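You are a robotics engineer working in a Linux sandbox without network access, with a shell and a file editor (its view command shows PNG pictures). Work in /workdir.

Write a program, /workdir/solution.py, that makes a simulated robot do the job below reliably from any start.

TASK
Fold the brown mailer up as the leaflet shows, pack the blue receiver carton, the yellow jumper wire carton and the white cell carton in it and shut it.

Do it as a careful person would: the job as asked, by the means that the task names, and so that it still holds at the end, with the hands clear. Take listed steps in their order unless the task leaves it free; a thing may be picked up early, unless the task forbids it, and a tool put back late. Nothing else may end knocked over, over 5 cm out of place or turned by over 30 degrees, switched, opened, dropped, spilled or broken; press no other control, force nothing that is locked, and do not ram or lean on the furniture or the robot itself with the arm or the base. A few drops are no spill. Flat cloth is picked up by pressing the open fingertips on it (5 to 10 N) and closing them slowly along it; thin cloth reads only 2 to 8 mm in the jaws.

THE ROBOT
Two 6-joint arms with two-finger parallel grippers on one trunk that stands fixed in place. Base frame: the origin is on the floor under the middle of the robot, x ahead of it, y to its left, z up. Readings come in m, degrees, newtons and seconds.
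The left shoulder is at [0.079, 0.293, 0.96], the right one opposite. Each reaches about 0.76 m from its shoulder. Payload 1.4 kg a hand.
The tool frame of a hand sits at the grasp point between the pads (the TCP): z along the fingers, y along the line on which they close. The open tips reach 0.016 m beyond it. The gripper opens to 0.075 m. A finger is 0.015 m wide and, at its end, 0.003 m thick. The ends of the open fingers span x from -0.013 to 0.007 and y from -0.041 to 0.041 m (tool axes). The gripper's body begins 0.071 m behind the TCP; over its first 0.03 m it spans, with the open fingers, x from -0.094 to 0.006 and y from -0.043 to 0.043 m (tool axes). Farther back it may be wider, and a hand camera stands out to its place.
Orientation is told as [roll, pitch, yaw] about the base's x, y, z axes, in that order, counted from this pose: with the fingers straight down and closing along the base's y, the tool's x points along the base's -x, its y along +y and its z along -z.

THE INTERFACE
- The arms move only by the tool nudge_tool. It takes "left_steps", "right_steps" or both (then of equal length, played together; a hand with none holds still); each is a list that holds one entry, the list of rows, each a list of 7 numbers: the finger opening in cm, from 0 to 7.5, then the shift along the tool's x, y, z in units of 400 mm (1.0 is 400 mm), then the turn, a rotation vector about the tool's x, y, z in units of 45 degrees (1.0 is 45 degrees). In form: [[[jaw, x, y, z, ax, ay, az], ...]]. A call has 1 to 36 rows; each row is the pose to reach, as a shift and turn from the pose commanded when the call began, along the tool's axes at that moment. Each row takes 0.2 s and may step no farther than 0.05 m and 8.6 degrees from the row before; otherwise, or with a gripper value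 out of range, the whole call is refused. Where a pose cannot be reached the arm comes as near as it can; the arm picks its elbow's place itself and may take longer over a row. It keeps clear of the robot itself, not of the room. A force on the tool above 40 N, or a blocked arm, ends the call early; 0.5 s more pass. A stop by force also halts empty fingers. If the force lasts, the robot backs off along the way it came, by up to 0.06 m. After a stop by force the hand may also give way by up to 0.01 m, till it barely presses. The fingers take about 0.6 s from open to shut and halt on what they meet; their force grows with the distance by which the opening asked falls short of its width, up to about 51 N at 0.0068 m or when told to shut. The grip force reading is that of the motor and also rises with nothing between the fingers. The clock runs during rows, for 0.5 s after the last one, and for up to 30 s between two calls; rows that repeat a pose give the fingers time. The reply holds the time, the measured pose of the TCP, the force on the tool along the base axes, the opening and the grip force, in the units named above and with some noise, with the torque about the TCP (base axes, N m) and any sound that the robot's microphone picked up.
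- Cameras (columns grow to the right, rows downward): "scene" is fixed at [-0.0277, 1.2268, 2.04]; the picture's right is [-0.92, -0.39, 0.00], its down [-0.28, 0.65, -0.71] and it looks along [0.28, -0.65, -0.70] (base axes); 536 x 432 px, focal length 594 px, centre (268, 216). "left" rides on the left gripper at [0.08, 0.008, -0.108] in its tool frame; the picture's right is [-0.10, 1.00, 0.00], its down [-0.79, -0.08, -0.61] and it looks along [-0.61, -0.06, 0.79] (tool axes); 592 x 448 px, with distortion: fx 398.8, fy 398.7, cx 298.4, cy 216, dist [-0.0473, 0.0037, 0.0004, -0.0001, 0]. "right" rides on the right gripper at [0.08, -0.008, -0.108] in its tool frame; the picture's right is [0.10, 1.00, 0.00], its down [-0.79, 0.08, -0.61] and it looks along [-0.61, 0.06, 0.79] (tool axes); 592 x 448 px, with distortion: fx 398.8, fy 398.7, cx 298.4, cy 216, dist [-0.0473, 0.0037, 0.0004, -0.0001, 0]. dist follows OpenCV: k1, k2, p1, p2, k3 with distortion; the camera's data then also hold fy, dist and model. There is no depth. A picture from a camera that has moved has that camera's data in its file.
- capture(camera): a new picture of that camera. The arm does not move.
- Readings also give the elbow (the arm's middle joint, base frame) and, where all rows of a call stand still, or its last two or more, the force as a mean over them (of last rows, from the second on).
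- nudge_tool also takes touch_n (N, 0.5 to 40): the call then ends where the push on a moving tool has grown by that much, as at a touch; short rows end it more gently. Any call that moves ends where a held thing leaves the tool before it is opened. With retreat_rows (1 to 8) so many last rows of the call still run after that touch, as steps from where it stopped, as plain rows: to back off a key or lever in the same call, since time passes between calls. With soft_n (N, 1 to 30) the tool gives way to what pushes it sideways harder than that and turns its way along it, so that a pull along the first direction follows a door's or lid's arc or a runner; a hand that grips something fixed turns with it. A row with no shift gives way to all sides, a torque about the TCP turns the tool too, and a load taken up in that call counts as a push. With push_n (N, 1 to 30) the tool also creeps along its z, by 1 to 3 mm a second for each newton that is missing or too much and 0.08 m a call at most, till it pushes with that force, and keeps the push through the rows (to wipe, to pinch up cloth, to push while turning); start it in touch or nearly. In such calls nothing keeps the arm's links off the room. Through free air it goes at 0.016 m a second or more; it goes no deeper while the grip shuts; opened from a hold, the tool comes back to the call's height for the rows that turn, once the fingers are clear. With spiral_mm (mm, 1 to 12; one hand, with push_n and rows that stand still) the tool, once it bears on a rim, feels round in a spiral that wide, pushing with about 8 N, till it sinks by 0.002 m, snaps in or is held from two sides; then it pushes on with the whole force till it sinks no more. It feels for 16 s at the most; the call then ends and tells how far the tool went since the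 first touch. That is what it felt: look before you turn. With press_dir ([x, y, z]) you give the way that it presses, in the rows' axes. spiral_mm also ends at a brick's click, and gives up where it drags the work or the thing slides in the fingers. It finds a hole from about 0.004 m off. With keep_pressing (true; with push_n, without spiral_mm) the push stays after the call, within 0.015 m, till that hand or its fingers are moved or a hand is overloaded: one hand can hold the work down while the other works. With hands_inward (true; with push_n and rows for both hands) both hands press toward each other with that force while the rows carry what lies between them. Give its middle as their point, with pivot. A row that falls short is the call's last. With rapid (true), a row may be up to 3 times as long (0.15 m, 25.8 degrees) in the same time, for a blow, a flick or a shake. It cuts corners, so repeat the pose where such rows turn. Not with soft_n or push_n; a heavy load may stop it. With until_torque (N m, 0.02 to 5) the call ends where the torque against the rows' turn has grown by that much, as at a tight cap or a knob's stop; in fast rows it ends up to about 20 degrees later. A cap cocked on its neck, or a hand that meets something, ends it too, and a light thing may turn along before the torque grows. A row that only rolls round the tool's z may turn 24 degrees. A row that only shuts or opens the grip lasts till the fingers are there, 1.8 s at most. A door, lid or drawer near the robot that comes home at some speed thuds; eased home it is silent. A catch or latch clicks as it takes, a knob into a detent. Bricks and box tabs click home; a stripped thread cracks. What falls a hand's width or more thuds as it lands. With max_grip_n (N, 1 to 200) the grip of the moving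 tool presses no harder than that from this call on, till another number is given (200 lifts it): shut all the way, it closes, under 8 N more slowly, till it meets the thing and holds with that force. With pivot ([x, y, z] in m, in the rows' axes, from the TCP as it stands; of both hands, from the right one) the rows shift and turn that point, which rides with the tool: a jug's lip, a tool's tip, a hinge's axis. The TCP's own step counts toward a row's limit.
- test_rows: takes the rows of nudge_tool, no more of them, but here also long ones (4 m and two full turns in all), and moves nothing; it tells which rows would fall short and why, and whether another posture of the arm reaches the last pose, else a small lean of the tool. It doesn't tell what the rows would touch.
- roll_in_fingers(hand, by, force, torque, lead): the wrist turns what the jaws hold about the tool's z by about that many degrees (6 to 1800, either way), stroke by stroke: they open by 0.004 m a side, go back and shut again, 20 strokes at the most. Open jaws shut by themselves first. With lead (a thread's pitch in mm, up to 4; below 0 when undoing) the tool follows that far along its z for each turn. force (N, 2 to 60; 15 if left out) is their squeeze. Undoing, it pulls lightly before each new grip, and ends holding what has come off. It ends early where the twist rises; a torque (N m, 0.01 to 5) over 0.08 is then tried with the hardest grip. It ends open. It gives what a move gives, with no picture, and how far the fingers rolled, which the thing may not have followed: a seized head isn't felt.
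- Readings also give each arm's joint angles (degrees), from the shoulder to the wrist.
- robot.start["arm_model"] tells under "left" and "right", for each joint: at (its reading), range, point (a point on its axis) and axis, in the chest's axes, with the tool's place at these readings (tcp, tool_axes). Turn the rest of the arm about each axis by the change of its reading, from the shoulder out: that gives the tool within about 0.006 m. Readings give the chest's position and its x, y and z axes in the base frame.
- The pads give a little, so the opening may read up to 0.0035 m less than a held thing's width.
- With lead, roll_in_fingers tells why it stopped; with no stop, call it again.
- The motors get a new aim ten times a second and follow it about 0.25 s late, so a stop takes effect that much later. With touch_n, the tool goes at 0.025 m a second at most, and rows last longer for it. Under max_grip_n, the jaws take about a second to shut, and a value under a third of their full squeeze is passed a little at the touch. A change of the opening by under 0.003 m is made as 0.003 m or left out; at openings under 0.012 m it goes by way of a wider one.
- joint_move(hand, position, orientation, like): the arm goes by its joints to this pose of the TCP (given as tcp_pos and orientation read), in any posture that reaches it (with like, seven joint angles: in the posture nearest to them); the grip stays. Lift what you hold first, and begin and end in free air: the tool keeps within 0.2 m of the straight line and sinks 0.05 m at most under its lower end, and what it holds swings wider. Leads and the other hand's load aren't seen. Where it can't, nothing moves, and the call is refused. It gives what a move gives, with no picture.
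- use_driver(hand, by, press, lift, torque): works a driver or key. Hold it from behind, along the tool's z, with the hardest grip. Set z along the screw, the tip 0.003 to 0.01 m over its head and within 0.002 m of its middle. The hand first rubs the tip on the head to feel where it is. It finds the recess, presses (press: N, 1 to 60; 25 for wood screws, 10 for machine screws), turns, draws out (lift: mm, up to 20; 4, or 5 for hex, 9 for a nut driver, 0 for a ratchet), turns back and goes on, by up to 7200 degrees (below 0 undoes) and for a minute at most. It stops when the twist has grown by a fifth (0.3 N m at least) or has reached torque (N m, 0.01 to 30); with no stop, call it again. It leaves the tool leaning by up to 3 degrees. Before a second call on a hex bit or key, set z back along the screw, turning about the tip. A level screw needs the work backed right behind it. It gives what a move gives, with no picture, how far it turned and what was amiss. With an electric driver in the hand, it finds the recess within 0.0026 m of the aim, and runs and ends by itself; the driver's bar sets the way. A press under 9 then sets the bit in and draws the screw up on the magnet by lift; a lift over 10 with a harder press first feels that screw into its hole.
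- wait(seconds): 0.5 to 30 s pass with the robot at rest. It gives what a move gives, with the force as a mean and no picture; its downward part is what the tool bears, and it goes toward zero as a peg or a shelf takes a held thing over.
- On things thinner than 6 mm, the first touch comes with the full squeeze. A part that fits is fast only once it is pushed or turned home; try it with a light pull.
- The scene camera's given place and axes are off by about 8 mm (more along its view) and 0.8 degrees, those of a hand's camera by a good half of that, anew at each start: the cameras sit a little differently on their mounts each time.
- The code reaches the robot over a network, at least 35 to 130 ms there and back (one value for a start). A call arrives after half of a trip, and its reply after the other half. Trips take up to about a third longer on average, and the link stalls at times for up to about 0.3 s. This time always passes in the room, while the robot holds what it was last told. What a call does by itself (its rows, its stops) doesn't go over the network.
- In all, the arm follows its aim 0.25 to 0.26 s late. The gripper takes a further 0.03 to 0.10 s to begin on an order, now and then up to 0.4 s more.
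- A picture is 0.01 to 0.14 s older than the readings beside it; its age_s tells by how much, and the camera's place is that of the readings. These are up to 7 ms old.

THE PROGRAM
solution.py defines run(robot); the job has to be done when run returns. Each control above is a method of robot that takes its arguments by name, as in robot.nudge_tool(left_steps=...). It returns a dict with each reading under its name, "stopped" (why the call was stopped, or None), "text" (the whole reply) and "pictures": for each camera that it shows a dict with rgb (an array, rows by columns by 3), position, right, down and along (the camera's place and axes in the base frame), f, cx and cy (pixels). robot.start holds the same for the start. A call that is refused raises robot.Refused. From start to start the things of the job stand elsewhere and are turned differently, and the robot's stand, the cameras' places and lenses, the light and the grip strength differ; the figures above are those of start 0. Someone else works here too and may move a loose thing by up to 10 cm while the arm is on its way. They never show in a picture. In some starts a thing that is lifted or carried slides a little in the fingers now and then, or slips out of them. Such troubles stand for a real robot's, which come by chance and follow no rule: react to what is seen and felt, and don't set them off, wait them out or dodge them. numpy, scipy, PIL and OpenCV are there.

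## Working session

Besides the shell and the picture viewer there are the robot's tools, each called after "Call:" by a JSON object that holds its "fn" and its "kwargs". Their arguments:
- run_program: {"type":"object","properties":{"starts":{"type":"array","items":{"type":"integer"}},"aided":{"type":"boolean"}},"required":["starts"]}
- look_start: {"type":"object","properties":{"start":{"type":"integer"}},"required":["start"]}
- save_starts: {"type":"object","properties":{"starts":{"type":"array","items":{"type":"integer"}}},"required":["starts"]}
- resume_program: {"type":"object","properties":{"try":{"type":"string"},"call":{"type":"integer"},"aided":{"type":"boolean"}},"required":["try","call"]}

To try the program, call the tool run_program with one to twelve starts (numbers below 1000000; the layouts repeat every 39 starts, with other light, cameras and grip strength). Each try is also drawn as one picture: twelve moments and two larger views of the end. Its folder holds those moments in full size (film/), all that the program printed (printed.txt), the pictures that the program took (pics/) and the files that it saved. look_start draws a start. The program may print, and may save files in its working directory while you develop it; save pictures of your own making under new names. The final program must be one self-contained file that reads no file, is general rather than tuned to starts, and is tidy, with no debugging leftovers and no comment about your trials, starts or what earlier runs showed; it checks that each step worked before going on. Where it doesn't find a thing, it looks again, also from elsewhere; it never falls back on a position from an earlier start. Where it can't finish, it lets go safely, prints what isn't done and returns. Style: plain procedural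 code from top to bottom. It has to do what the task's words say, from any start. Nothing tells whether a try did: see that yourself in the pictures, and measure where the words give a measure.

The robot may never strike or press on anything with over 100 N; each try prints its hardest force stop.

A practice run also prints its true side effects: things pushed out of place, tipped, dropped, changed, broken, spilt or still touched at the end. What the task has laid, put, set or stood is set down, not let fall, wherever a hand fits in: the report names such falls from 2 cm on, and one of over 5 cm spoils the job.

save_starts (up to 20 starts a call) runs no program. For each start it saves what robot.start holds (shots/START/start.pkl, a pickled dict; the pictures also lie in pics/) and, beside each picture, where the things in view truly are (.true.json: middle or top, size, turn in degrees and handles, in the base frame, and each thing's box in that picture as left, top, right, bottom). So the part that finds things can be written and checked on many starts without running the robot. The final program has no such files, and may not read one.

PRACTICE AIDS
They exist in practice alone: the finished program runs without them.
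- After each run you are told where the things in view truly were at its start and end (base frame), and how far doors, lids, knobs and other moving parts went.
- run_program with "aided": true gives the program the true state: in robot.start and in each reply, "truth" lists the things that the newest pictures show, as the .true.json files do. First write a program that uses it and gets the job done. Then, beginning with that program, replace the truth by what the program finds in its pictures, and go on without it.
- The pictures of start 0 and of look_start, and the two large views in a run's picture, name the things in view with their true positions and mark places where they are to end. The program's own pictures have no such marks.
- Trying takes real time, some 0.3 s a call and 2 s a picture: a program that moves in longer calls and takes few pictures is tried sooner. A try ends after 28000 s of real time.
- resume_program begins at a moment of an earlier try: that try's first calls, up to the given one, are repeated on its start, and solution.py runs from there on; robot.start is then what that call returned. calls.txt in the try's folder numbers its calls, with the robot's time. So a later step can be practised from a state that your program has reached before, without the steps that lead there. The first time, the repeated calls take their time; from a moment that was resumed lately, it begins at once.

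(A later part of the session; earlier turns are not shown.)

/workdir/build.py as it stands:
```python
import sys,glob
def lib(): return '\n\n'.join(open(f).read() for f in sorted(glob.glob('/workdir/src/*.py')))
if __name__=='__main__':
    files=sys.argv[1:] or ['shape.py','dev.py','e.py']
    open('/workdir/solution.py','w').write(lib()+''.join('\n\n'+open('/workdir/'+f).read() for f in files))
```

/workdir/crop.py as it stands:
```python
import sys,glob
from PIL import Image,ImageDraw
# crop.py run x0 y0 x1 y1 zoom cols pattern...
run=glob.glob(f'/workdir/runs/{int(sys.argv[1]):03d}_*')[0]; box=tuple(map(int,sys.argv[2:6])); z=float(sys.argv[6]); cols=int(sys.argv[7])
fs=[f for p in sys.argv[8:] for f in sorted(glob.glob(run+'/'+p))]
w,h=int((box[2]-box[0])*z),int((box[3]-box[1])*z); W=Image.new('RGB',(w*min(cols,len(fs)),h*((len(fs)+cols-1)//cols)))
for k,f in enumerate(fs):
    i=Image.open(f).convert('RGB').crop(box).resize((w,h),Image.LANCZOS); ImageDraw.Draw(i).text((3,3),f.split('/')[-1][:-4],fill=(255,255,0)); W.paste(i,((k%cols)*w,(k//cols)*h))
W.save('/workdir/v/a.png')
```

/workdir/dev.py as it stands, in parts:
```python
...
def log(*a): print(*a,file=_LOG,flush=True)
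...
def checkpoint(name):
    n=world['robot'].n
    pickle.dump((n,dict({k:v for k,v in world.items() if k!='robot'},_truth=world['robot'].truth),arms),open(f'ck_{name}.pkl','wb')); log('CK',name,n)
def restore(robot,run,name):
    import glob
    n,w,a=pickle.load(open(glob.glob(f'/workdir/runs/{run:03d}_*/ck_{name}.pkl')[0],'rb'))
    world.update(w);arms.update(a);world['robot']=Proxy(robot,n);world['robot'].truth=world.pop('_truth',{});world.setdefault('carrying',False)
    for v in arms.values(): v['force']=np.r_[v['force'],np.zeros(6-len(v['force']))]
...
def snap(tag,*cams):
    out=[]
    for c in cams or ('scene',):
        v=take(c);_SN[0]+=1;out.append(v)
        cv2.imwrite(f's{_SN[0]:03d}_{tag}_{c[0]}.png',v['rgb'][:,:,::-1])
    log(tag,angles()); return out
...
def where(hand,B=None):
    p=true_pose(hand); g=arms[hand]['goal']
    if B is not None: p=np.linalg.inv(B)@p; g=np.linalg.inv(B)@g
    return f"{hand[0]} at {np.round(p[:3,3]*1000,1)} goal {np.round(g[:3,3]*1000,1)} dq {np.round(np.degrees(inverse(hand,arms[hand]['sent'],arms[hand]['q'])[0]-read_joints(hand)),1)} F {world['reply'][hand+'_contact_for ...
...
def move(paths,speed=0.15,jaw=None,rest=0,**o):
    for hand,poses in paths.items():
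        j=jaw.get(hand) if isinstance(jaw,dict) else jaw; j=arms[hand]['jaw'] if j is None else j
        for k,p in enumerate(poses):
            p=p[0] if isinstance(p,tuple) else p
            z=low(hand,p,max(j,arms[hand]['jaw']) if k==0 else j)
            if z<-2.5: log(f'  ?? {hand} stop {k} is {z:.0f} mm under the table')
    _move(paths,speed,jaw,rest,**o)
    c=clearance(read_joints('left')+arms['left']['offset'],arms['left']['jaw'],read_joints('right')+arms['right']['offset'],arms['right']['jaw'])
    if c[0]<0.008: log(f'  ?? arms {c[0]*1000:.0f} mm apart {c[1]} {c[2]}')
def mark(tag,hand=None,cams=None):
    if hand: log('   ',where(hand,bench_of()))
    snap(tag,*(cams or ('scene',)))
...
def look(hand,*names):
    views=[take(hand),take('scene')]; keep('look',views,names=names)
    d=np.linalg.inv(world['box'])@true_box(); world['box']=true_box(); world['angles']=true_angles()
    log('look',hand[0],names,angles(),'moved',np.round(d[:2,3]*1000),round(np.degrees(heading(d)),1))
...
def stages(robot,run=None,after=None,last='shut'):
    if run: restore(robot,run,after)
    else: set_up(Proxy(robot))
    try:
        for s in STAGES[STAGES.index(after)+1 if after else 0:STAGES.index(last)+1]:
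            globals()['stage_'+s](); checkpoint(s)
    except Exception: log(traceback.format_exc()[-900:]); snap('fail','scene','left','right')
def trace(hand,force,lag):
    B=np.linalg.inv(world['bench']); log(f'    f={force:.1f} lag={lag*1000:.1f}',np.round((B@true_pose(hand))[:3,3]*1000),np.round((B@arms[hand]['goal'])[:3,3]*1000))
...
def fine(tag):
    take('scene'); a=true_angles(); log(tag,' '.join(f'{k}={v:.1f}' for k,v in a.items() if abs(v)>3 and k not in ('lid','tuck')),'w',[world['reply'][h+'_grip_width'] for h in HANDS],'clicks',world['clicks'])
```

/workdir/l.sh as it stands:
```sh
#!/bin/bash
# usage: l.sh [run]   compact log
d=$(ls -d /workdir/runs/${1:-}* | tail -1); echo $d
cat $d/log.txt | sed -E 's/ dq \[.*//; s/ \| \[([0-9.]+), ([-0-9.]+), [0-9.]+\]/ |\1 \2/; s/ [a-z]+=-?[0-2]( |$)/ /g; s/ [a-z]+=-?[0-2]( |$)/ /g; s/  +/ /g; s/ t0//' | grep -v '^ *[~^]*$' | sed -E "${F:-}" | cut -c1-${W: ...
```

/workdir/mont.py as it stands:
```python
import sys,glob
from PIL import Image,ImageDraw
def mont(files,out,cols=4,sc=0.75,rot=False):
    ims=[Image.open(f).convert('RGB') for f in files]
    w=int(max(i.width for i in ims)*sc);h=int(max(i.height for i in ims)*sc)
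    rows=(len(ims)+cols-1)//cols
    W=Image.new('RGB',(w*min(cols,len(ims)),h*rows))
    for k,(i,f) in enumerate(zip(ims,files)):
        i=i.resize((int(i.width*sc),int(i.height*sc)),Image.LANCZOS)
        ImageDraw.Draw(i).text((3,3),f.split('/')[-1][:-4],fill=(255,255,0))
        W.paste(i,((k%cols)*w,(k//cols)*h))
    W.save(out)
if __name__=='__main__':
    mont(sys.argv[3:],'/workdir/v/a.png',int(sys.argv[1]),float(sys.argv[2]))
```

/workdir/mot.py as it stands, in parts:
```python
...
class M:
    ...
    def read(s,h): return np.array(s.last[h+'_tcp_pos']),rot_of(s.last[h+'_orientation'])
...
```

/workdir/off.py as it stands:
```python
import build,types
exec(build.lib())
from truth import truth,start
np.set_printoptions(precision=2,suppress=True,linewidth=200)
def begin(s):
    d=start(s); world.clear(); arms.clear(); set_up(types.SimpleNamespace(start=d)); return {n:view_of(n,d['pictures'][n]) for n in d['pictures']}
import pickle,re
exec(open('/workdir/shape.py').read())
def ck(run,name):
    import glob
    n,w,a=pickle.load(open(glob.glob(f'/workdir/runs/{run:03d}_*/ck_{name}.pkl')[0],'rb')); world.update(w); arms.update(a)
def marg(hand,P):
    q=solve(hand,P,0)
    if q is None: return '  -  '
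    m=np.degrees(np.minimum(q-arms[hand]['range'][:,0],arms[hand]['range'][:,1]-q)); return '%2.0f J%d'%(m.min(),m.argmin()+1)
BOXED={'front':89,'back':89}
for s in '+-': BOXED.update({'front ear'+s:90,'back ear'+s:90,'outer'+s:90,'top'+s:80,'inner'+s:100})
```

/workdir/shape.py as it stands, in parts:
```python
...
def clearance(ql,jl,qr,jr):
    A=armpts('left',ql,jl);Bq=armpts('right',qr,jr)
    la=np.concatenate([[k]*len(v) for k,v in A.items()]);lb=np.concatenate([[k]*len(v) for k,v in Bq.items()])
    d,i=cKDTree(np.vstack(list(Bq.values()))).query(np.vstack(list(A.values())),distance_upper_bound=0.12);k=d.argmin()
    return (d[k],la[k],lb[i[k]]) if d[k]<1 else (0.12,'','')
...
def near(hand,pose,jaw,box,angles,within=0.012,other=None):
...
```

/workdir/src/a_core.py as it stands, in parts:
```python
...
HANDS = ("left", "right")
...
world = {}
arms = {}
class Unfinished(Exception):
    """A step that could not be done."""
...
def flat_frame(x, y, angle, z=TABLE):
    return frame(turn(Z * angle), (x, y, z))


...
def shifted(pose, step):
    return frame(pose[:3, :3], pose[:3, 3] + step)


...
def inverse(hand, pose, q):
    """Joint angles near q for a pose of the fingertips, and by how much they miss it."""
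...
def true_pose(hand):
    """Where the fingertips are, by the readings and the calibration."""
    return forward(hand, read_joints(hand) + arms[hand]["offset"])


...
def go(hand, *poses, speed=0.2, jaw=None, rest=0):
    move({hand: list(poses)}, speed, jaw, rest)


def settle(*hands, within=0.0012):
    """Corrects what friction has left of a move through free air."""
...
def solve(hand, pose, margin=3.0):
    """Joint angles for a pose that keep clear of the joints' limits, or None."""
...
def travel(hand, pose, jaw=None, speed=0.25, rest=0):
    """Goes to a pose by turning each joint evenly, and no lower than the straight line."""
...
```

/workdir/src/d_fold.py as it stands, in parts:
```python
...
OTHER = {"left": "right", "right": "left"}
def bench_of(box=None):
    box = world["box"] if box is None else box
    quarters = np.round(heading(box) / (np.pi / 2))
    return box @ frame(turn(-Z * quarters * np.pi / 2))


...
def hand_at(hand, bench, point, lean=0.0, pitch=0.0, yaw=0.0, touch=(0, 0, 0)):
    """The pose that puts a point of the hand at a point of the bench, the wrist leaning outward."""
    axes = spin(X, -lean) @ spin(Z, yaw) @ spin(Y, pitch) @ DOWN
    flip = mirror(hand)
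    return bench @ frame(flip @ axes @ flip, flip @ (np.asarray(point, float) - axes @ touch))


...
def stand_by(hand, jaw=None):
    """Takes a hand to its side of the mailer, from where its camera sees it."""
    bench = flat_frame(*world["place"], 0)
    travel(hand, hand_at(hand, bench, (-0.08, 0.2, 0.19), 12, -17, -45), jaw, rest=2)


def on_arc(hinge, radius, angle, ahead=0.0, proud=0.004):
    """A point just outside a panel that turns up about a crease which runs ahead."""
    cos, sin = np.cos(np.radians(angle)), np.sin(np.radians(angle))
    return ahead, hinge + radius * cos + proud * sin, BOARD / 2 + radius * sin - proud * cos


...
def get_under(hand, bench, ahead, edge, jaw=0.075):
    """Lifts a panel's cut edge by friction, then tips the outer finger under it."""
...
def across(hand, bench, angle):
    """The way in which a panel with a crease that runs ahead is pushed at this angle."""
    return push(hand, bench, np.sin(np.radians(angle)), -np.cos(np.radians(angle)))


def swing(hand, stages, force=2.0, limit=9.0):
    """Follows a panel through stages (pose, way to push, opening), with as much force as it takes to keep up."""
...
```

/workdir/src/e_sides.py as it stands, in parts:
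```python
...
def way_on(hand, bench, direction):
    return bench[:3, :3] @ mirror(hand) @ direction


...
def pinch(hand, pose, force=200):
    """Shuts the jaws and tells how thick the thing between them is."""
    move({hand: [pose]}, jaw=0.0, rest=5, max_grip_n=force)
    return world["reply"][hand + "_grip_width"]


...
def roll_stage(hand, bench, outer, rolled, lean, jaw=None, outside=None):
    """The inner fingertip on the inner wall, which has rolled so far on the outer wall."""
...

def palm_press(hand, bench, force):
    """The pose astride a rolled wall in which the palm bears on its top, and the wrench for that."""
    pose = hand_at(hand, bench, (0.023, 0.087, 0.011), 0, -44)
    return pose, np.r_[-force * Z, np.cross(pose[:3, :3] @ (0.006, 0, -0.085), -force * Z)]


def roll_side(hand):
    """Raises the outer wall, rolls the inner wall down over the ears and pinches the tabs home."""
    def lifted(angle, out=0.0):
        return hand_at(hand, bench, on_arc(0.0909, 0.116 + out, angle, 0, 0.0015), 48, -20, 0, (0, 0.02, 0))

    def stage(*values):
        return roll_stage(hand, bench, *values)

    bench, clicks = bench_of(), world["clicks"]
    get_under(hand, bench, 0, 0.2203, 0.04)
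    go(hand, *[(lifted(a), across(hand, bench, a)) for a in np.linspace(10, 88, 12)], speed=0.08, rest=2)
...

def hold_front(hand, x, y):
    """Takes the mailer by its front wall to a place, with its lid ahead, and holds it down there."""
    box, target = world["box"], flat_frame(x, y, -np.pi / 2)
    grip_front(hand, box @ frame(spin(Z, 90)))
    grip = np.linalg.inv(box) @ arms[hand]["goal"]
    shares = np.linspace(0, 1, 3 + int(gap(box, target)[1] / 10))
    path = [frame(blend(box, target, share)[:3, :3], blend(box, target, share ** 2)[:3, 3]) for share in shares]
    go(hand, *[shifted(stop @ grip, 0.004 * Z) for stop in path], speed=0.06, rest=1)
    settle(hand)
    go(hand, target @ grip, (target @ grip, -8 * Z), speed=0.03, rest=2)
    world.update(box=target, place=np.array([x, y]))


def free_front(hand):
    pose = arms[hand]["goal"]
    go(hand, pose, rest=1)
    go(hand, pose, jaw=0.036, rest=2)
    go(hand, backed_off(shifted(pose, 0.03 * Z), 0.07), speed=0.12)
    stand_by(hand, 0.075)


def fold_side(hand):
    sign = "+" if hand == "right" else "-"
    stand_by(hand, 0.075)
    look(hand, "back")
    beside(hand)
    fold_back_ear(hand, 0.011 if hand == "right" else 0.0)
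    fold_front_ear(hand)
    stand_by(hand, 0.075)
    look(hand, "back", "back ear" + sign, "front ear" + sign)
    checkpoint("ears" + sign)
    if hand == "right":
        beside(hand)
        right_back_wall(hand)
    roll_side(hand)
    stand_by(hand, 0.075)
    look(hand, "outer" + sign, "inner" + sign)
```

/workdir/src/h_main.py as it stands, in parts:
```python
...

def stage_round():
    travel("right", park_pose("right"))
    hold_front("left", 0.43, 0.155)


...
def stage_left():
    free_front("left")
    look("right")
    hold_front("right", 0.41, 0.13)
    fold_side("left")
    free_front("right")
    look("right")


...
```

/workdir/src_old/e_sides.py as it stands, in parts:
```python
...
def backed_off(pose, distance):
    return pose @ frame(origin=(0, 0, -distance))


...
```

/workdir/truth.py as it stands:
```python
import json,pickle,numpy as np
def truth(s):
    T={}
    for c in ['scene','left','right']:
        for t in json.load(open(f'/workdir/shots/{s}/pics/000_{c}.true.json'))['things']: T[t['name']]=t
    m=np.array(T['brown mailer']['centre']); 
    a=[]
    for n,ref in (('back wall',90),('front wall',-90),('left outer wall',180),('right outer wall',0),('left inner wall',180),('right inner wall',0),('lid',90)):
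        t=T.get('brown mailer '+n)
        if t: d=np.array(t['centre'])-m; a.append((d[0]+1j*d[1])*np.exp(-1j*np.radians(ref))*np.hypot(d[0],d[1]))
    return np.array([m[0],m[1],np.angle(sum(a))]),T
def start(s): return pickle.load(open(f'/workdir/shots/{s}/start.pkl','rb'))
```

Call:
{"fn": "resume_program", "kwargs": {"try": "060_start2", "call": 263, "aided": true}}

```text
start 2: the program ran to its end; ended at 533 s after 15 calls; force stops 0; side effects: spares box front is still touched; spares box right side is still touched; spares box right inner is still touched; spares box right roll is still touched; picture: runs/066_start2/film.png
truly, at the start (base frame, m): brown mailer middle [0.432, 0.118, 0.741], turned -93.0 degrees; blue receiver carton middle [0.301, -0.089, 0.748], turned 82.0 degrees; brown mailer inside top [0.436, 0.118, 0.743], turned -93.0 degrees; yellow jumper wire carton middle [0.376, -0.183, 0.748], turned 23.0 degrees; white cell carton middle [0.542, -0.108, 0.749], turned 130.0 degrees; brown mailer front wall middle [0.347, 0.122, 0.741], turned to 0.0 degrees (shut 90.0, open 0.0); brown mailer right inner wall middle [0.423, -0.073, 0.741], turned to 0.0 degrees (shut 90.0, open 0.0); brown mailer left front ear middle [0.354, 0.233, 0.741], turned to -0.0 degrees (shut 90.0, open 0.0); brown mailer right front ear middle [0.343, 0.011, 0.741], turned to -0.0 degrees (shut 90.0, open 0.0); brown mailer right wall top middle [0.424, -0.039, 0.741], turned to 0.0 degrees (shut 90.0, open 0.0); brown mailer left outer wall middle [0.438, 0.24, 0.741], turned to -0.0 degrees (shut 90.0, open 0.0); brown mailer right outer wall middle [0.426, -0.004, 0.741], turned to -0.0 degrees (shut 90.0, open 0.0); brown mailer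 left wall top middle [0.44, 0.275, 0.741], turned to 0.0 degrees (shut 90.0, open 0.0); brown mailer back wall middle [0.518, 0.114, 0.741], turned to -0.0 degrees (shut 90.0, open 0.0); brown mailer left inner wall middle [0.442, 0.309, 0.741], turned to 0.0 degrees (shut 90.0, open 0.0); brown mailer right back ear middle [0.511, 0.003, 0.741], turned to 0.0 degrees (shut 90.0, open 0.0)
truly, at the end (base frame, m): brown mailer middle [0.449, 0.154, 0.742], turned -90.0 degrees; blue receiver carton middle [0.31, -0.14, 0.748], turned 78.0 degrees; brown mailer inside top [0.453, 0.154, 0.743], turned -90.0 degrees; yellow jumper wire carton middle [0.376, -0.183, 0.748], turned 23.0 degrees; brown mailer right back ear middle [0.484, 0.066, 0.774], turned to 89.7 degrees (shut 90.0, open 0.0); brown mailer right outer wall middle [0.449, 0.063, 0.773], turned to 90.1 degrees (shut 90.0, open 0.0); brown mailer right inner wall middle [0.449, 0.07, 0.775], turned to 104.7 degrees (shut 90.0, open 0.0); brown mailer right wall top middle [0.449, 0.067, 0.805], turned to 75.6 degrees (shut 90.0, open 0.0); brown mailer right front ear middle [0.42, 0.066, 0.771], turned to 89.7 degrees (shut 90.0, open 0.0); brown mailer left front ear middle [0.395, 0.265, 0.772], turned to -0.9 degrees (shut 90.0, open 0.0); brown mailer front wall middle [0.396, 0.154, 0.773], turned to 91.1 degrees (shut 90.0, open 0.0); brown mailer left outer wall middle [0.448, 0.276, 0.742], turned to 0.4 degrees (shut 90.0, open 0.0); brown mailer back wall middle [0.507, 0.154, 0.773], turned to 82.5 degrees (shut 90.0, open 0.0); brown mailer right lid wing middle [0.519, 0.051, 0.856], turned to -1.3 degrees (shut 90.0, open 0.0); brown mailer left wall top middle [0.448, 0.311, 0.742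], turned to -0.1 degrees (shut 90.0, open 0.0); brown mailer left back ear middle [0.507, 0.265, 0.771], turned to -0.8 degrees (shut 90.0, open 0.0)
truly, parts that move: brown mailer front wall turns from 90 (shut) to 0 (open) degrees: 0 at the start, 0 to 91.4 on the way, 91.1 at the end; brown mailer right inner wall turns from 90 (shut) to 0 (open) degrees: 0 at the start, 0 to 112 on the way, 104.7 at the end; brown mailer left front ear turns from 90 (shut) to 0 (open) degrees: -0 at the start, -1 to -0 on the way, -0.9 at the end; brown mailer right front ear turns from 90 (shut) to 0 (open) degrees: -0 at the start, -0 to 90.1 on the way, 89.7 at the end; brown mailer right wall top turns from 90 (shut) to 0 (open) degrees: 0 at the start, -0.1 to 78.6 on the way, 75.6 at the end; brown mailer left outer wall turns from 90 (shut) to 0 (open) degrees: -0 at the start, -0 to 0.6 on the way, 0.4 at the end; brown mailer right outer wall turns from 90 (shut) to 0 (open) degrees: -0 at the start, -0 to 90.4 on the way, 90.1 at the end; brown mailer left wall top turns from 90 (shut) to 0 (open) degrees: 0 at the start, -0.1 to 0 on the way, -0.1 at the end
```

```bash
cd /workdir && W=250 ./l.sh
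```

```text
/workdir/runs/066_start2
start front=91.2 back=81.6 front ear+=89.5 back ear+=89.5 outer+=89.8 top+=67.2 inner+=109.0 w [0.0024, 0.0129] clicks 0
pinch0 front=91.2 back=81.8 front ear+=89.6 back ear+=89.7 outer+=90.0 top+=68.0 inner+=112.0 w [0.0024, 0.009] clicks 0
r at [ 30.3 -84.2 18.3] goal [ 23. -87. 11.]
palm2 front=91.2 back=81.8 front ear+=89.6 back ear+=89.7 outer+=90.1 top+=68.1 inner+=111.9 w [0.0024, 0.009] clicks 0
r at [ 27.7 -85.6 16.5] goal [ 23. -87. 11.]
(np.float64(0.03959590939434842), np.str_('body'), np.str_('m5'))
palm6 front=91.1 back=81.8 front ear+=89.7 back ear+=89.9 outer+=90.2 top+=68.4 inner+=111.6 w [0.0024, 0.0093] clicks 0
r at [ 27.2 -85.5 15.7] goal [ 23. -87. 11.]
(np.float64(0.03800924947741564), np.str_('body'), np.str_('m5'))
palm10 front=91.1 back=81.9 front ear+=89.8 back ear+=89.8 outer+=90.2 top+=69.8 inner+=110.2 w [0.0024, 0.0093] clicks 0
r at [ 26.5 -85.6 14.1] goal [ 23. -87. 11.]
(np.float64(0.03649132142921145), np.str_('body'), np.str_('m5'))
palm14 front=91.1 back=82.0 front ear+=89.7 back ear+=89.8 outer+=90.2 top+=70.6 inner+=109.5 w [0.0024, 0.009] clicks 0
r at [ 25.8 -85.4 13.3] goal [ 23. -87. 11.]
(np.float64(0.03541695050453898), np.str_('body'), np.str_('m5'))
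palm20 front=91.1 back=82.2 front ear+=89.6 back ear+=89.6 outer+=90.1 top+=74.2 inner+=106.0 w [0.0024, 0.0093] clicks 0
r at [ 24.1 -86.2 11. ] goal [ 23. -87. 11.]
(np.float64(0.03320597194873394), np.str_('body'), np.str_('m5'))
pinch25 front=91.1 back=82.5 front ear+=89.7 back ear+=89.7 outer+=90.1 top+=75.5 inner+=104.7 w [0.0024, 0.009] clicks 0
```

```bash
cd /workdir && python3 - <<'E'
p='dev.py'; s=open(p).read()
s=s.replace("""    if c[0]<0.008: log(f'  ?? arms {c[0]*1000:.0f} mm apart {c[1]} {c[2]}')""","""    d=clearance(*[v for h in HANDS for v in (inverse(h,arms[h]['sent'],arms[h]['q'])[0],arms[h]['jaw'])])
    if c[0]<0.015 or d[0]<0.025: log(f'  ?? arms {c[0]*1000:.0f} mm apart {c[1]} {c[2]}; commanded {d[0]*1000:.0f} {d[1]} {d[2]}')""")
s=s.replace("""def trace(hand""","""def guarded(f):
    def run(robot):
        try: f(robot)
        except Exception: log(traceback.format_exc()[-600:]); snap('fail','scene','left','right')
    return run
def trace(hand""")
open(p,'w').write(s)
E
cat > e.py <<'E'
RUN=62
@guarded
def run(robot):
    restore(robot,RUN,'astride'); hand='right'; bench=bench_of()
    def P(lean,force,twist=0):
        pose = hand_at(hand, bench, (0.023, 0.087, 0.011), lean, -44)
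        return pose, np.r_[-force * Z, np.cross(pose[:3, :3] @ (0.006, 0, -0.085), -force * Z)]
    fine('start')
    pinch(hand,P(0,4),10); fine('pinch0'); log(where(hand,bench))
    bench=shifted(bench,bench[:3,1]*((true_pose(hand)-P(0,0)[0])[:3,3]@bench[:3,1]))
    go(hand,P(0,5),rest=1)
    free_front('left'); fine('freed'); snap('a','left')
    for f in (10,15,20):
        go(hand,P(-3,f),rest=2); fine('palm%d'%f); log(where(hand,bench))
    pinch(hand,P(-3,20),5); fine('pinch5')
    pinch(hand,P(0,20),20); fine('pinch20');snap('a','left')
E
python3 build.py
```

```text
(no output)
```

Call:
{"fn": "resume_program", "kwargs": {"try": "062_start2", "call": 271, "aided": true}}

```text
start 2: the program ran to its end; ended at 629 s after 9 calls; force stops 0; side effects: spares box front is still touched; spares box right side is still touched; spares box right inner is still touched; spares box right roll is still touched; picture: runs/067_start2/film.png
truly, at the start (base frame, m): brown mailer middle [0.432, 0.118, 0.741], turned -93.0 degrees; blue receiver carton middle [0.301, -0.089, 0.748], turned 82.0 degrees; brown mailer inside top [0.436, 0.118, 0.743], turned -93.0 degrees; yellow jumper wire carton middle [0.376, -0.183, 0.748], turned 23.0 degrees; white cell carton middle [0.542, -0.108, 0.749], turned 130.0 degrees; brown mailer front wall middle [0.347, 0.122, 0.741], turned to 0.0 degrees (shut 90.0, open 0.0); brown mailer right inner wall middle [0.423, -0.073, 0.741], turned to 0.0 degrees (shut 90.0, open 0.0); brown mailer left front ear middle [0.354, 0.233, 0.741], turned to -0.0 degrees (shut 90.0, open 0.0); brown mailer right front ear middle [0.343, 0.011, 0.741], turned to -0.0 degrees (shut 90.0, open 0.0); brown mailer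 right wall top middle [0.424, -0.039, 0.741], turned to 0.0 degrees (shut 90.0, open 0.0); brown mailer left outer wall middle [0.438, 0.24, 0.741], turned to -0.0 degrees (shut 90.0, open 0.0); brown mailer right outer wall middle [0.426, -0.004, 0.741], turned to -0.0 degrees (shut 90.0, open 0.0); brown mailer left wall top middle [0.44, 0.275, 0.741], turned to 0.0 degrees (shut 90.0, open 0.0); brown mailer back wall middle [0.518, 0.114, 0.741], turned to -0.0 degrees (shut 90.0, open 0.0); brown mailer left inner wall middle [0.442, 0.309, 0.741], turned to 0.0 degrees (shut 90.0, open 0.0); brown mailer right back ear middle [0.511, 0.003, 0.741], turned to 0.0 degrees (shut 90.0, open 0.0)
truly, at the end (base frame, m): brown mailer middle [0.447, 0.159, 0.742], turned -89.0 degrees; blue receiver carton middle [0.31, -0.14, 0.748], turned 78.0 degrees; brown mailer inside top [0.451, 0.159, 0.743], turned -89.0 degrees; yellow jumper wire carton middle [0.376, -0.183, 0.748], turned 23.0 degrees; brown mailer right outer wall middle [0.448, 0.068, 0.773], turned to 90.0 degrees (shut 90.0, open 0.0); brown mailer right inner wall middle [0.448, 0.075, 0.776], turned to 109.0 degrees (shut 90.0, open 0.0); brown mailer right back ear middle [0.48, 0.072, 0.773], turned to 89.5 degrees (shut 90.0, open 0.0); brown mailer right wall top middle [0.448, 0.071, 0.806], turned to 71.1 degrees (shut 90.0, open 0.0); brown mailer right front ear middle [0.418, 0.071, 0.772], turned to 89.5 degrees (shut 90.0, open 0.0); brown mailer front wall middle [0.393, 0.158, 0.773], turned to 90.3 degrees (shut 90.0, open 0.0); brown mailer left front ear middle [0.392, 0.27, 0.772], turned to -0.9 degrees (shut 90.0, open 0.0); brown mailer back wall middle [0.503, 0.159, 0.774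], turned to 86.2 degrees (shut 90.0, open 0.0); brown mailer left outer wall middle [0.446, 0.282, 0.742], turned to 0.1 degrees (shut 90.0, open 0.0); brown mailer right lid wing middle [0.51, 0.057, 0.857], turned to -0.9 degrees (shut 90.0, open 0.0); brown mailer left wall top middle [0.446, 0.316, 0.742], turned to -0.1 degrees (shut 90.0, open 0.0); brown mailer left back ear middle [0.506, 0.27, 0.772], turned to -10.9 degrees (shut 90.0, open 0.0)
truly, parts that move: brown mailer front wall turns from 90 (shut) to 0 (open) degrees: 0 at the start, 0 to 90.4 on the way, 90.3 at the end; brown mailer right inner wall turns from 90 (shut) to 0 (open) degrees: 0 at the start, 0 to 110.1 on the way, 109 at the end; brown mailer left front ear turns from 90 (shut) to 0 (open) degrees: -0 at the start, -0.9 to -0 on the way, -0.9 at the end; brown mailer right front ear turns from 90 (shut) to 0 (open) degrees: -0 at the start, -0 to 90.2 on the way, 89.5 at the end; brown mailer right wall top turns from 90 (shut) to 0 (open) degrees: 0 at the start, 0 to 71.1 on the way, 71.1 at the end; brown mailer left outer wall turns from 90 (shut) to 0 (open) degrees: -0 at the start, -0 to 0.1 on the way, 0.1 at the end; brown mailer right outer wall turns from 90 (shut) to 0 (open) degrees: -0 at the start, -0 to 90.1 on the way, 90 at the end; brown mailer left wall top turns from 90 (shut) to 0 (open) degrees: 0 at the start, -0.1 to 0 on the way, -0.1 at the end
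```

```bash
cd /workdir && W=250 ./l.sh; python3 mont.py 2 1 $(ls -d runs/* | tail -1)/s*_a_*.png
```

```text
/workdir/runs/067_start2
start front=90.3 back=86.2 front ear+=90.2 back ear+=90.5 outer+=90.1 top+=69.2 inner+=108.4 back ear-=-10.8 w [0.0024, 0.0114] clicks 0
pinch0 front=90.4 back=86.2 front ear+=89.5 back ear+=89.5 outer+=90.0 top+=70.0 inner+=110.1 back ear-=-10.8 w [0.0024, 0.009] clicks 0
r at [ 30.4 -80.5 18.3] goal [ 23. -87. 11.]
 ?? arms 31 mm apart body m5; commanded 23 body m5
 ! 276 left hand out of reach, approached as far as the arm can: row 2 (row 2: the arm would meet the other arm; short by 0.004 m and 1.0 degrees)
 File "solution.py", line 284, in go
 move({hand: list(poses)}, speed, jaw, rest)
 File "solution.py", line 1628, in move
 _move(paths,speed,jaw,rest,**o)
 File "solution.py", line 280, in move
 send({hand: rows + rows[-1:] * (count - len(rows)) for hand, rows in aims.items()}, **options)
 File "solution.py", line 204, in send
 raise Hindered(trouble)
<run_path>.Hindered: a pose was out of reach
fail bw=86 fw=90 lbe=-11 rbe=90 rfe=90 riw=109 row=90 rwt=71 |0.447 0.159 -89.0Traceback (most recent call last):
  File "/workdir/mont.py", line 14, in <module>
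    mont(sys.argv[3:],'/workdir/v/a.png',int(sys.argv[1]),float(sys.argv[2]))
    ~~~~^^^^^^^^^^^^^^^^^^^^^^^^^^^^^^^^^^^^^^^^^^^^^^^^^^^^^^^^^^^^^^^^^^^^^
  File "/workdir/mont.py", line 4, in mont
    ims=[Image.open(f).convert('RGB') for f in files]
         ~~~~~~~~~~^^^
    fp = builtins.open(filename, "rb")
FileNotFoundError: [Errno 2] No such file or directory: 'runs/067_start2/s*_a_*.png'
```

```bash
cd /workdir; cat > o1.py <<'E'
from off import *
ck(62,'astride')
def stages_of(hand,bench):
    S=[roll_stage(hand,bench,*v) for v in [(90,45,20,0.03),(90,60,15,0.045),(90,75,8,0.06),(90,90,0,None,0.108),(90,120,0,None,0.104),(90,155,0,None,0.095)]]
    return [(p,j) for p,_,j in S]+[(shifted(palm_press(hand,bench,0)[0],way_on(hand,bench,(0,-0.01,0))),0.027),(palm_press(hand,bench,0)[0],0.01)]
for holder,hand,xy in (('left','right',(0.445,0.158)),('right','left',(0.41,0.13))):
    box=flat_frame(*xy,-np.pi/2); bench=bench_of(box); world['box']=box
    ang={'front':90,'back':88}
    if holder=='right': ang.update({k:v for k,v in BOXED.items() if k.endswith('+')})
    for u,up,pitch in ((0.05,0.034,-30),(0.06,0.034,-30),(0.07,0.034,-30),(0.05,0.04,-40),(0.06,0.044,-35),(0.06,0.044,-45),(0.07,0.044,-45)):
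        H=hand_at(holder,bench,(-0.0545,u,up),0,pitch,-90); qh=solve(holder,H,0)
        if qh is None: print(holder,u,up,pitch,'unreach'); continue
        cs=[]
        for p,j in stages_of(hand,bench):
            q=solve(hand,p,0); c=clearance(qh,0.003,q,j) if holder=='left' else clearance(q,j,qh,0.003); cs.append('%.0f%s'%(c[0]*1000,'' if c[0]>0.045 else c[1]+'/'+c[2]))
        print(holder,u,up,pitch,marg(holder,H),cs,near(holder,H,0.036,box,ang,0.008))
E
python3 o1.py
```

```text
left 0.05 0.034 -30 36 J6 ['59', '43f+/f+', '33f+/f+', '22f+/f+', '28f+/f+', '33body/m5', '26body/m5', '34body/m5'] 
left 0.06 0.034 -30 34 J6 ['69', '53', '42f+/f+', '32f+/f+', '36f+/f+', '39body/m5', '33body/m5', '41body/m5'] 
left 0.07 0.034 -30 32 J6 ['78', '63', '52', '42f+/f+', '45', '46', '40body/m5', '49'] 
left 0.05 0.04 -40 30 J6 ['77', '64', '54', '42f+/f+', '49', '44body/m5', '38body/m5', '47'] 
left 0.06 0.044 -35 31 J6 ['77', '64', '54', '43f+/f+', '49', '40body/m5', '35body/m5', '44body/m5'] 
left 0.06 0.044 -45 24 J6 ['97', '85', '74', '63', '69', '57', '50', '59'] 
left 0.07 0.044 -45 22 J6 ['107', '95', '84', '73', '78', '64', '58', '66'] 
right 0.05 0.034 -30 67 J4 ['59', '43f-/f-', '33f-/f-', '22f-/f-', '28f-/f-', '33m5/m5', '33m5/m5', '45m5/m5'] top+:7(f-44) inner+:6(f-44)
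right 0.06 0.034 -30 68 J4 ['69', '53', '42f-/f-', '32f-/f-', '36f-/f-', '43m5/m5', '43m5/m5', '55'] front ear+:2(f-36) outer+:4(f-40) top+:-1(f-40) inner+:-1(f-36)
right 0.07 0.034 -30 68 J5 ['78', '63', '52', '42f-/f-', '45', '54', '53', '65'] front ear+:-1(f-24) outer+:-1(f-32) top+:-1(f-36) inner+:-1(f-16)
right 0.05 0.04 -40 61 J5 ['77', '64', '54', '42f-/f-', '49', '64', '66', '75'] front ear+:7(f-40) outer+:8(f-44) top+:3(f-44) inner+:2(f-40)
right 0.06 0.044 -35 64 J5 ['77', '64', '54', '43f-/f-', '49', '61', '61', '73'] front ear+:5(f-28) outer+:6(f-32) top+:1(f-32) inner+:1(f-32)
right 0.06 0.044 -45 57 J5 ['97', '85', '74', '63', '69', '84', '86', '95'] front ear+:1(f-32) outer+:0(f-36) top+:-1(f-36) inner+:-1(f-28)
right 0.07 0.044 -45 56 J5 ['107', '95', '84', '73', '78', '94', '95', '105'] front ear+:-1(f-24) outer+:-1(f-28) top+:-0(f-28) inner+:-1(f-20)
```

```bash
cd /workdir && sed -i 's/for u,up,pitch in .*/for u,up,pitch in ((0.066,0.038,-40),(0.044,0.038,-40),(0.046,0.04,-38),(0.042,0.036,-40)):/' o1.py && python3 o1.py
```

```text
left 0.066 0.038 -40 26 J6 ['93', '79', '69', '58', '63', '58', '52', '60'] 
left 0.044 0.038 -40 31 J6 ['71', '58', '47', '36f+/f+', '43f+/f+', '41body/m5', '35body/m5', '43body/m5'] 
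left 0.046 0.04 -38 32 J6 ['69', '56', '46', '34f+/f+', '42f+/f+', '37body/m5', '32body/m5', '41body/m5'] 
left 0.042 0.036 -40 32 J6 ['69', '55', '45', '34f+/f+', '41f+/f+', '40body/m5', '35body/m5', '43body/m5'] 
right 0.066 0.038 -40 60 J5 ['93', '79', '69', '58', '63', '79', '80', '90'] front ear+:-1(f-24) outer+:-1(f-32) top+:-1(f-36) inner+:-1(f-20)
right 0.044 0.038 -40 61 J5 ['71', '58', '47', '36f-/f-', '43f-/f-', '58', '60', '69'] top+:6(f-48) inner+:6(f-48)
right 0.046 0.04 -38 63 J5 ['69', '56', '46', '34f-/f-', '42f-/f-', '57', '56', '68'] top+:7(f-44) inner+:7(f-44)
right 0.042 0.036 -40 61 J5 ['69', '55', '45', '34f-/f-', '41f-/f-', '56', '58', '67'] top+:6(f-52) inner+:6(f-48)
```

```bash
cd /workdir && python3 - <<'E'
p='src/e_sides.py'; s=open(p).read()
a=s.index("def palm_press"); b=s.index("def fold_side")
s=s[:a]+'''def palm_press(hand, bench, force, lean=0.0):
    """The pose astride a rolled wall in which the palm bears on its top, and the wrench for that."""
    pose = hand_at(hand, bench, (0.023, 0.087, 0.011), lean, -44)
    return pose, np.r_[-force * Z, np.cross(pose[:3, :3] @ (0.006, 0, -0.085), -force * Z)]


def roll_side(hand):
    """Raises the outer wall, rolls the inner wall down over the ears and pinches the two together."""
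    def lifted(angle, out=0.0):
        return hand_at(hand, bench, on_arc(0.0909, 0.116 + out, angle, 0, 0.0015), 48, -20, 0, (0, 0.02, 0))

    def stage(*values):
        return roll_stage(hand, bench, *values)

    bench = bench_of()
    get_under(hand, bench, 0, 0.2203, 0.04)
    go(hand, *[(lifted(a), across(hand, bench, a)) for a in np.linspace(10, 88, 12)], speed=0.08, rest=2)
    go(hand, *[lifted(a) for a in np.linspace(88, 35, 6)], lifted(35, 0.04), speed=0.1)
    mark("let", hand)
    first = stage(30, 0, 55, 0)[0]
    go(hand, backed_off(first, 0.04), jaw=0.0, rest=3)
    go(hand, first, speed=0.08)
    force = swing(hand, [stage(45, 0, 55, 0), stage(60, 0, 48, 0), stage(75, 0, 40, 0), stage(90, 0, 35, 0),
                         stage(90, 15, 30, 0.015), stage(90, 30, 25, 0.02), stage(90, 45, 20, 0.03),
                         stage(90, 60, 15, 0.045), stage(90, 75, 8, 0.06)], 1, 6)
    mark("r75", hand)
    swing(hand, [stage(90, rolled, 0, None, outside) for rolled, outside in
                 ((90, 0.108), (105, 0.108), (120, 0.104), (135, 0.097), (150, 0.095), (155, 0.095))], force, 8)
    mark("r155", hand)
    astride = palm_press(hand, bench, 0)[0]
    for jaw in (0.027, 0.02, 0.013):
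        go(hand, (shifted(astride, way_on(hand, bench, (0, 0.004 - jaw / 2, 0))), -2 * Z), jaw=jaw, rest=2)
    fine("j13")
    pinch(hand, (astride, -3 * Z), 10)
    aside = (true_pose(hand) - astride)[:3, 3] @ bench[:3, 1]
    world["box"] = shifted(world["box"], aside * bench[:3, 1])
    go(hand, palm_press(hand, bench_of(), 5), rest=1)
    fine("pinched")


def latch(hand, clicks):
    """Presses the pinched wall down with the palm till its tabs click into their slots."""
    bench = bench_of()
    for lean, press, squeeze in ((-3, 18, 6), (-6, 22, 10), (2, 22, 4), (-6, 24, 4)):
        go(hand, palm_press(hand, bench, press, lean), rest=2)
        fine("palm")
        pinch(hand, palm_press(hand, bench, press, lean), squeeze)
        fine("eased")
        if world["clicks"] > clicks:
            break
    else:
        raise Unfinished("no click")
    pinch(hand, palm_press(hand, bench, 18), 20)
    fine("home")
    astride = palm_press(hand, bench, 0)[0]
    go(hand, astride, rest=1)
    go(hand, shifted(astride, 0.005 * Z), jaw=0.03, rest=3)
    go(hand, backed_off(shifted(astride, 0.03 * Z), 0.05), hand_at(hand, bench, (-0.06, 0.13, 0.13), 5, -30), speed=0.12)


def grip_front(hand, bench):
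    """Pinches the front wall, as far to the hand's side as there is room."""
    def at(rise):
        return hand_at(hand, bench, (-0.0545, out + 0.4 * rise, 0.038 + rise), 0, -40, -90)

    out = 0.044 if hand in world["rolled"] else 0.066
    travel(hand, at(0.075), 0.036)
    go(hand, at(0), speed=0.1, rest=1)
    settle(hand)
    log("front", pinch(hand, at(0), 30))


'''+s[s.index("def hold_front"):]
s=s.replace('''    roll_side(hand)
    stand_by(hand, 0.075)
''','''    clicks = world["clicks"]
    roll_side(hand)
    checkpoint("astride" + sign)
    free_front(OTHER[hand])
    latch(hand, clicks)
    world["rolled"].append(hand)
    stand_by(hand, 0.075)
''')
open(p,'w').write(s)
p='src/h_main.py'; s=open(p).read()
s=s.replace('''    free_front("left")
    look("right")
    hold_front("right", 0.41, 0.13)
    fold_side("left")
    free_front("right")
    look("right")
''','''    hold_front("right", 0.41, 0.13)
    fold_side("left")
''').replace('''def stage_round():
''','''def stage_round():
    world["rolled"] = []
''')
open(p,'w').write(s)
E
cat > e.py <<'E'
def run(robot): stages(robot,61,'front')
E
python3 build.py
```

```text
(no output)
```

Call:
{"fn": "resume_program", "kwargs": {"try": "061_start2", "call": 172, "aided": true}}

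```text
start 2: the program ran to its end; ended at 639 s after 112 calls; force stops 0; side effects: spares box is still touched; spares box right front ear is still touched; picture: runs/068_start2/film.png
truly, at the start (base frame, m): brown mailer middle [0.432, 0.118, 0.741], turned -93.0 degrees; blue receiver carton middle [0.301, -0.089, 0.748], turned 82.0 degrees; brown mailer inside top [0.436, 0.118, 0.743], turned -93.0 degrees; yellow jumper wire carton middle [0.376, -0.183, 0.748], turned 23.0 degrees; white cell carton middle [0.542, -0.108, 0.749], turned 130.0 degrees; brown mailer front wall middle [0.347, 0.122, 0.741], turned to 0.0 degrees (shut 90.0, open 0.0); brown mailer right inner wall middle [0.423, -0.073, 0.741], turned to 0.0 degrees (shut 90.0, open 0.0); brown mailer left front ear middle [0.354, 0.233, 0.741], turned to -0.0 degrees (shut 90.0, open 0.0); brown mailer right front ear middle [0.343, 0.011, 0.741], turned to -0.0 degrees (shut 90.0, open 0.0); brown mailer right wall top middle [0.424, -0.039, 0.741], turned to 0.0 degrees (shut 90.0, open 0.0); brown mailer left outer wall middle [0.438, 0.24, 0.741], turned to -0.0 degrees (shut 90.0, open 0.0); brown mailer right outer wall middle [0.426, -0.004, 0.741], turned to -0.0 degrees (shut 90.0, open 0.0); brown mailer left wall top middle [0.44, 0.275, 0.741], turned to 0.0 degrees (shut 90.0, open 0.0); brown mailer back wall middle [0.518, 0.114, 0.741], turned to -0.0 degrees (shut 90.0, open 0.0); brown mailer left inner wall middle [0.442, 0.309, 0.741], turned to 0.0 degrees (shut 90.0, open 0.0); brown mailer right back ear middle [0.511, 0.003, 0.741], turned to 0.0 degrees (shut 90.0, open 0.0)
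truly, at the end (base frame, m): brown mailer middle [0.44, 0.16, 0.741], turned -90.0 degrees; blue receiver carton middle [0.31, -0.14, 0.748], turned 78.0 degrees; brown mailer inside top [0.444, 0.16, 0.743], turned -90.0 degrees; yellow jumper wire carton middle [0.376, -0.183, 0.748], turned 23.0 degrees; brown mailer right back ear middle [0.501, 0.049, 0.771], turned to 7.8 degrees (shut 90.0, open 0.0); brown mailer right outer wall middle [0.44, 0.037, 0.742], turned to 0.1 degrees (shut 90.0, open 0.0); brown mailer right front ear middle [0.411, 0.073, 0.771], turned to 90.8 degrees (shut 90.0, open 0.0); brown mailer right wall top middle [0.44, 0.003, 0.743], turned to 19.3 degrees (shut 90.0, open 0.0); brown mailer back wall middle [0.505, 0.16, 0.771], turned to 70.9 degrees (shut 90.0, open 0.0); brown mailer right lid wing middle [0.532, 0.057, 0.851], turned to -1.2 degrees (shut 90.0, open 0.0); brown mailer right inner wall middle [0.44, -0.03, 0.754], turned to -0.9 degrees (shut 90.0, open 0.0); brown mailer front wall middle [0.387, 0.16, 0.773], turned to 91.7 degrees (shut 90.0, open 0.0); brown mailer lid middle [0.532, 0.16, 0.851], turned to -0.1 degrees (shut 90.0, open 0.0); brown mailer left back ear middle [0.509, 0.27, 0.768], turned to -10.9 degrees (shut 90.0, open 0.0); brown mailer left front ear middle [0.387, 0.271, 0.772], turned to -0.9 degrees (shut 90.0, open 0.0); brown mailer tuck flap middle [0.558, 0.159, 0.926], turned to 0.6 degrees (shut 90.0, open 0.0)
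truly, parts that move: brown mailer front wall turns from 90 (shut) to 0 (open) degrees: 0 at the start, 0 to 138.4 on the way, 91.7 at the end; brown mailer right inner wall turns from 90 (shut) to 0 (open) degrees: 0 at the start, -0.9 to 5.5 on the way, -0.9 at the end; brown mailer left front ear turns from 90 (shut) to 0 (open) degrees: -0 at the start, -7.2 to 0.1 on the way, -0.9 at the end; brown mailer right front ear turns from 90 (shut) to 0 (open) degrees: -0 at the start, -7.2 to 146 on the way, 90.8 at the end; brown mailer right wall top turns from 90 (shut) to 0 (open) degrees: 0 at the start, -0.1 to 19.3 on the way, 19.3 at the end; brown mailer left outer wall turns from 90 (shut) to 0 (open) degrees: -0 at the start, -0 to 2.2 on the way, 0.5 at the end; brown mailer right outer wall turns from 90 (shut) to 0 (open) degrees: -0 at the start, -5.3 to 3.3 on the way, 0.1 at the end; brown mailer left wall top turns from 90 (shut) to 0 (open) degrees: 0 at the start, -0.1 to 0 on the way, -0.1 at the end
```

```bash
cd /workdir && F='/^ [lr] at/d' W=220 ./l.sh
```

```text
/workdir/runs/068_start2
front 0.0027
CK round 185
look r ('back',) bw=74 fw=91 lbe=-11 |0.441 0.153 -91.0 moved [-5. 4.] 0.3
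flap bw=96 fw=91 lbe=-11 rbe=21 rlwg=-5 |0.446 0.163 -87.0
flap bw=87 fw=91 lbe=-11 rbe=6 rfe=141 |0.441 0.16 -90.0
look r ('back', 'back ear+', 'front ear+') bw=87 fw=91 lbe=-11 rfe=87 tf=1 |0.441 0.16 -90.0 moved [-7. -0.] 1.2
CK ears+ 227
upright bw=88 fw=91 lbe=-11 rbe=6 rfe=87 |0.441 0.16 -90.0
let bw=71 fw=91 lbe=-11 rbe=8 rfe=87 row=3 rwt=19 |0.442 0.16 -89.0
r75 bw=71 fw=91 rbe=8 rfe=87 rwt=19 |0.442 0.16 -89.0
r155 bw=71 fw=91 rbe=8 rfe=87 rwt=19 |0.442 0.16 -89.0
j13 front=91.5 back=70.8 front ear+=89.4 back ear+=7.9 top+=19.3 back ear-=-10.8 w [0.0027, 0.0129] clicks 0
pinched front=91.7 back=70.8 front ear+=92.0 back ear+=7.9 top+=19.3 back ear-=-10.8 w [0.0027, 0.0] clicks 0
CK astride+ 271
palm front=92.6 back=70.9 front ear+=91.0 back ear+=7.9 top+=19.3 back ear-=-10.9 w [0.0747, 0.0] clicks 0
eased front=92.6 back=70.9 front ear+=90.9 back ear+=7.9 top+=19.3 back ear-=-10.9 w [0.0747, 0.0] clicks 0
 ! 280 stopped in row 4 (right hand): the arm was blocked (hand on something outside); the commanded pose is now the measured one stops so far: 1 / stopped in row 4 (right hand): the arm was blocked (hand on something ou
 ! 281 stops so far: 1
atch(hand, clicks)
 File "solution.py", line 1058, in latch
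 go(hand, palm_press(hand, bench, press, lean), rest=2)
 File "solution.py", line 284, in go
 move({hand: list(poses)}, speed, jaw, rest)
 File "solution.py", line 1640, in move
 _move(paths,speed,jaw,rest,**o)
 File "solution.py", line 280, in move
 send({hand: rows + rows[-1:] * (count - len(rows)) for hand, rows in aims.items()}, **options)
 File "solution.py", line 204, in send
 raise Hindered(trouble)
<run_path>.Hindered: stopped in row 4 (right hand): the arm was blocked (hand on something outside); the commanded pose is now the measured one
fail bw=71 fw=92 lbe=-11 rbe=8 rfe=91 rwt=19 |0.44 0.16 -90.0
```

```bash
cd /workdir && head -12 runs/068*/log.txt | cut -c1-220; head -8 runs/062*/log.txt | cut -c1-220; python3 crop.py 68 60 130 400 400 1.6 3 's00[1-3]*_s.png'
```

```text
front 0.0027
CK round 185
look r ('back',) bw=74 fw=91 lbe=-11 lfe=-1 rfe=-1 | [0.441, 0.153, 0.742] -91.0 t0 moved [-5.  4.] 0.3
    r at [ 86.  -72.7  47.6] goal [ 52.7 -51.4  30. ] dq [ 2.2  2.5 -1.1  3.5 -4.5 -0.2] F [-5.0, -10.6, 8.2]
flap bw=96 fw=91 lbe=-11 lfe=-1 low=1 rbe=21 rfe=-1 rlwg=-5 rwt=1 | [0.446, 0.163, 0.741] -87.0 t0
    r at [-31.3 -61.3  35.8] goal [-27.4 -60.5  36. ] dq [ 1.   1.6 -1.2  1.7 -2.3  1.3] F [-5.0, -6.5, 1.0]
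flap bw=87 fw=91 lbe=-11 lfe=-1 low=1 rbe=6 rfe=141 riw=1 rlwg=-1 rwt=1 | [0.441, 0.16, 0.742] -90.0 t0
look r ('back', 'back ear+', 'front ear+') bw=87 fw=91 lbe=-11 lfe=-1 low=1 rfe=87 riw=1 rlwg=-1 rwt=1 tf=1 | [0.441, 0.16, 0.742] -90.0 t0 moved [-7. -0.] 1.2
CK ears+ 227
    r at [ 61.  -71.7  27.3] goal [ 61.5 -71.7  33.9] dq [ 0.8 -2.6  1.5 -1.  -0.1  1.2] F [9.7, 2.2, -5.5]
upright bw=88 fw=91 lbe=-11 lfe=-1 low=1 rbe=6 rfe=87 riw=1 rlwg=-1 rwt=1 | [0.441, 0.16, 0.742] -90.0 t0
    r at [  11.6 -203.8  111.9] goal [   0.  -206.2  104.6] dq [-0.2 -1.5  0.6  2.5 -1.1 -1.3] F [4.6, 1.7, -2.2]
look r ('back',) bw=74 fw=91 lbe=-11 lfe=-1 rfe=-1 row=1 | [0.441, 0.154, 0.742] -91.0 t0 moved [-6.  4.] 0.3
    r at [ 53.7 -55.5  27.6] goal [ 52.7 -51.4  30. ] dq [-0.   1.5 -1.6  0.9 -0.5 -0. ] F [-6.0, -4.3, 4.2]
flap bw=64 fw=91 lfe=-1 rbe=166 rfe=-1 | [0.441, 0.154, 0.741] -91.0 t0
    r at [-31.1 -61.2  36. ] goal [-27.4 -60.5  36. ] dq [ 0.9  1.7 -1.4  1.7 -2.   1. ] F [-4.8, -6.8, 1.1]
flap bw=65 fw=91 lbe=-11 lfe=-1 rbe=101 rfe=147 | [0.442, 0.154, 0.742] -91.0 t0
look r ('back', 'back ear+', 'front ear+') bw=65 fw=91 lbe=-11 lfe=-1 rbe=101 rfe=90 | [0.442, 0.154, 0.742] -91.0 t0 moved [-0.  1.] 0.5
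CK ears+ 228
    r at [ 64.1 -72.5  30.3] goal [ 61.5 -71.7  33.9] dq [ 0.9 -2.1  1.1 -0.6 -0.5  0.7] F [11.5, 2.4, -4.7]
```

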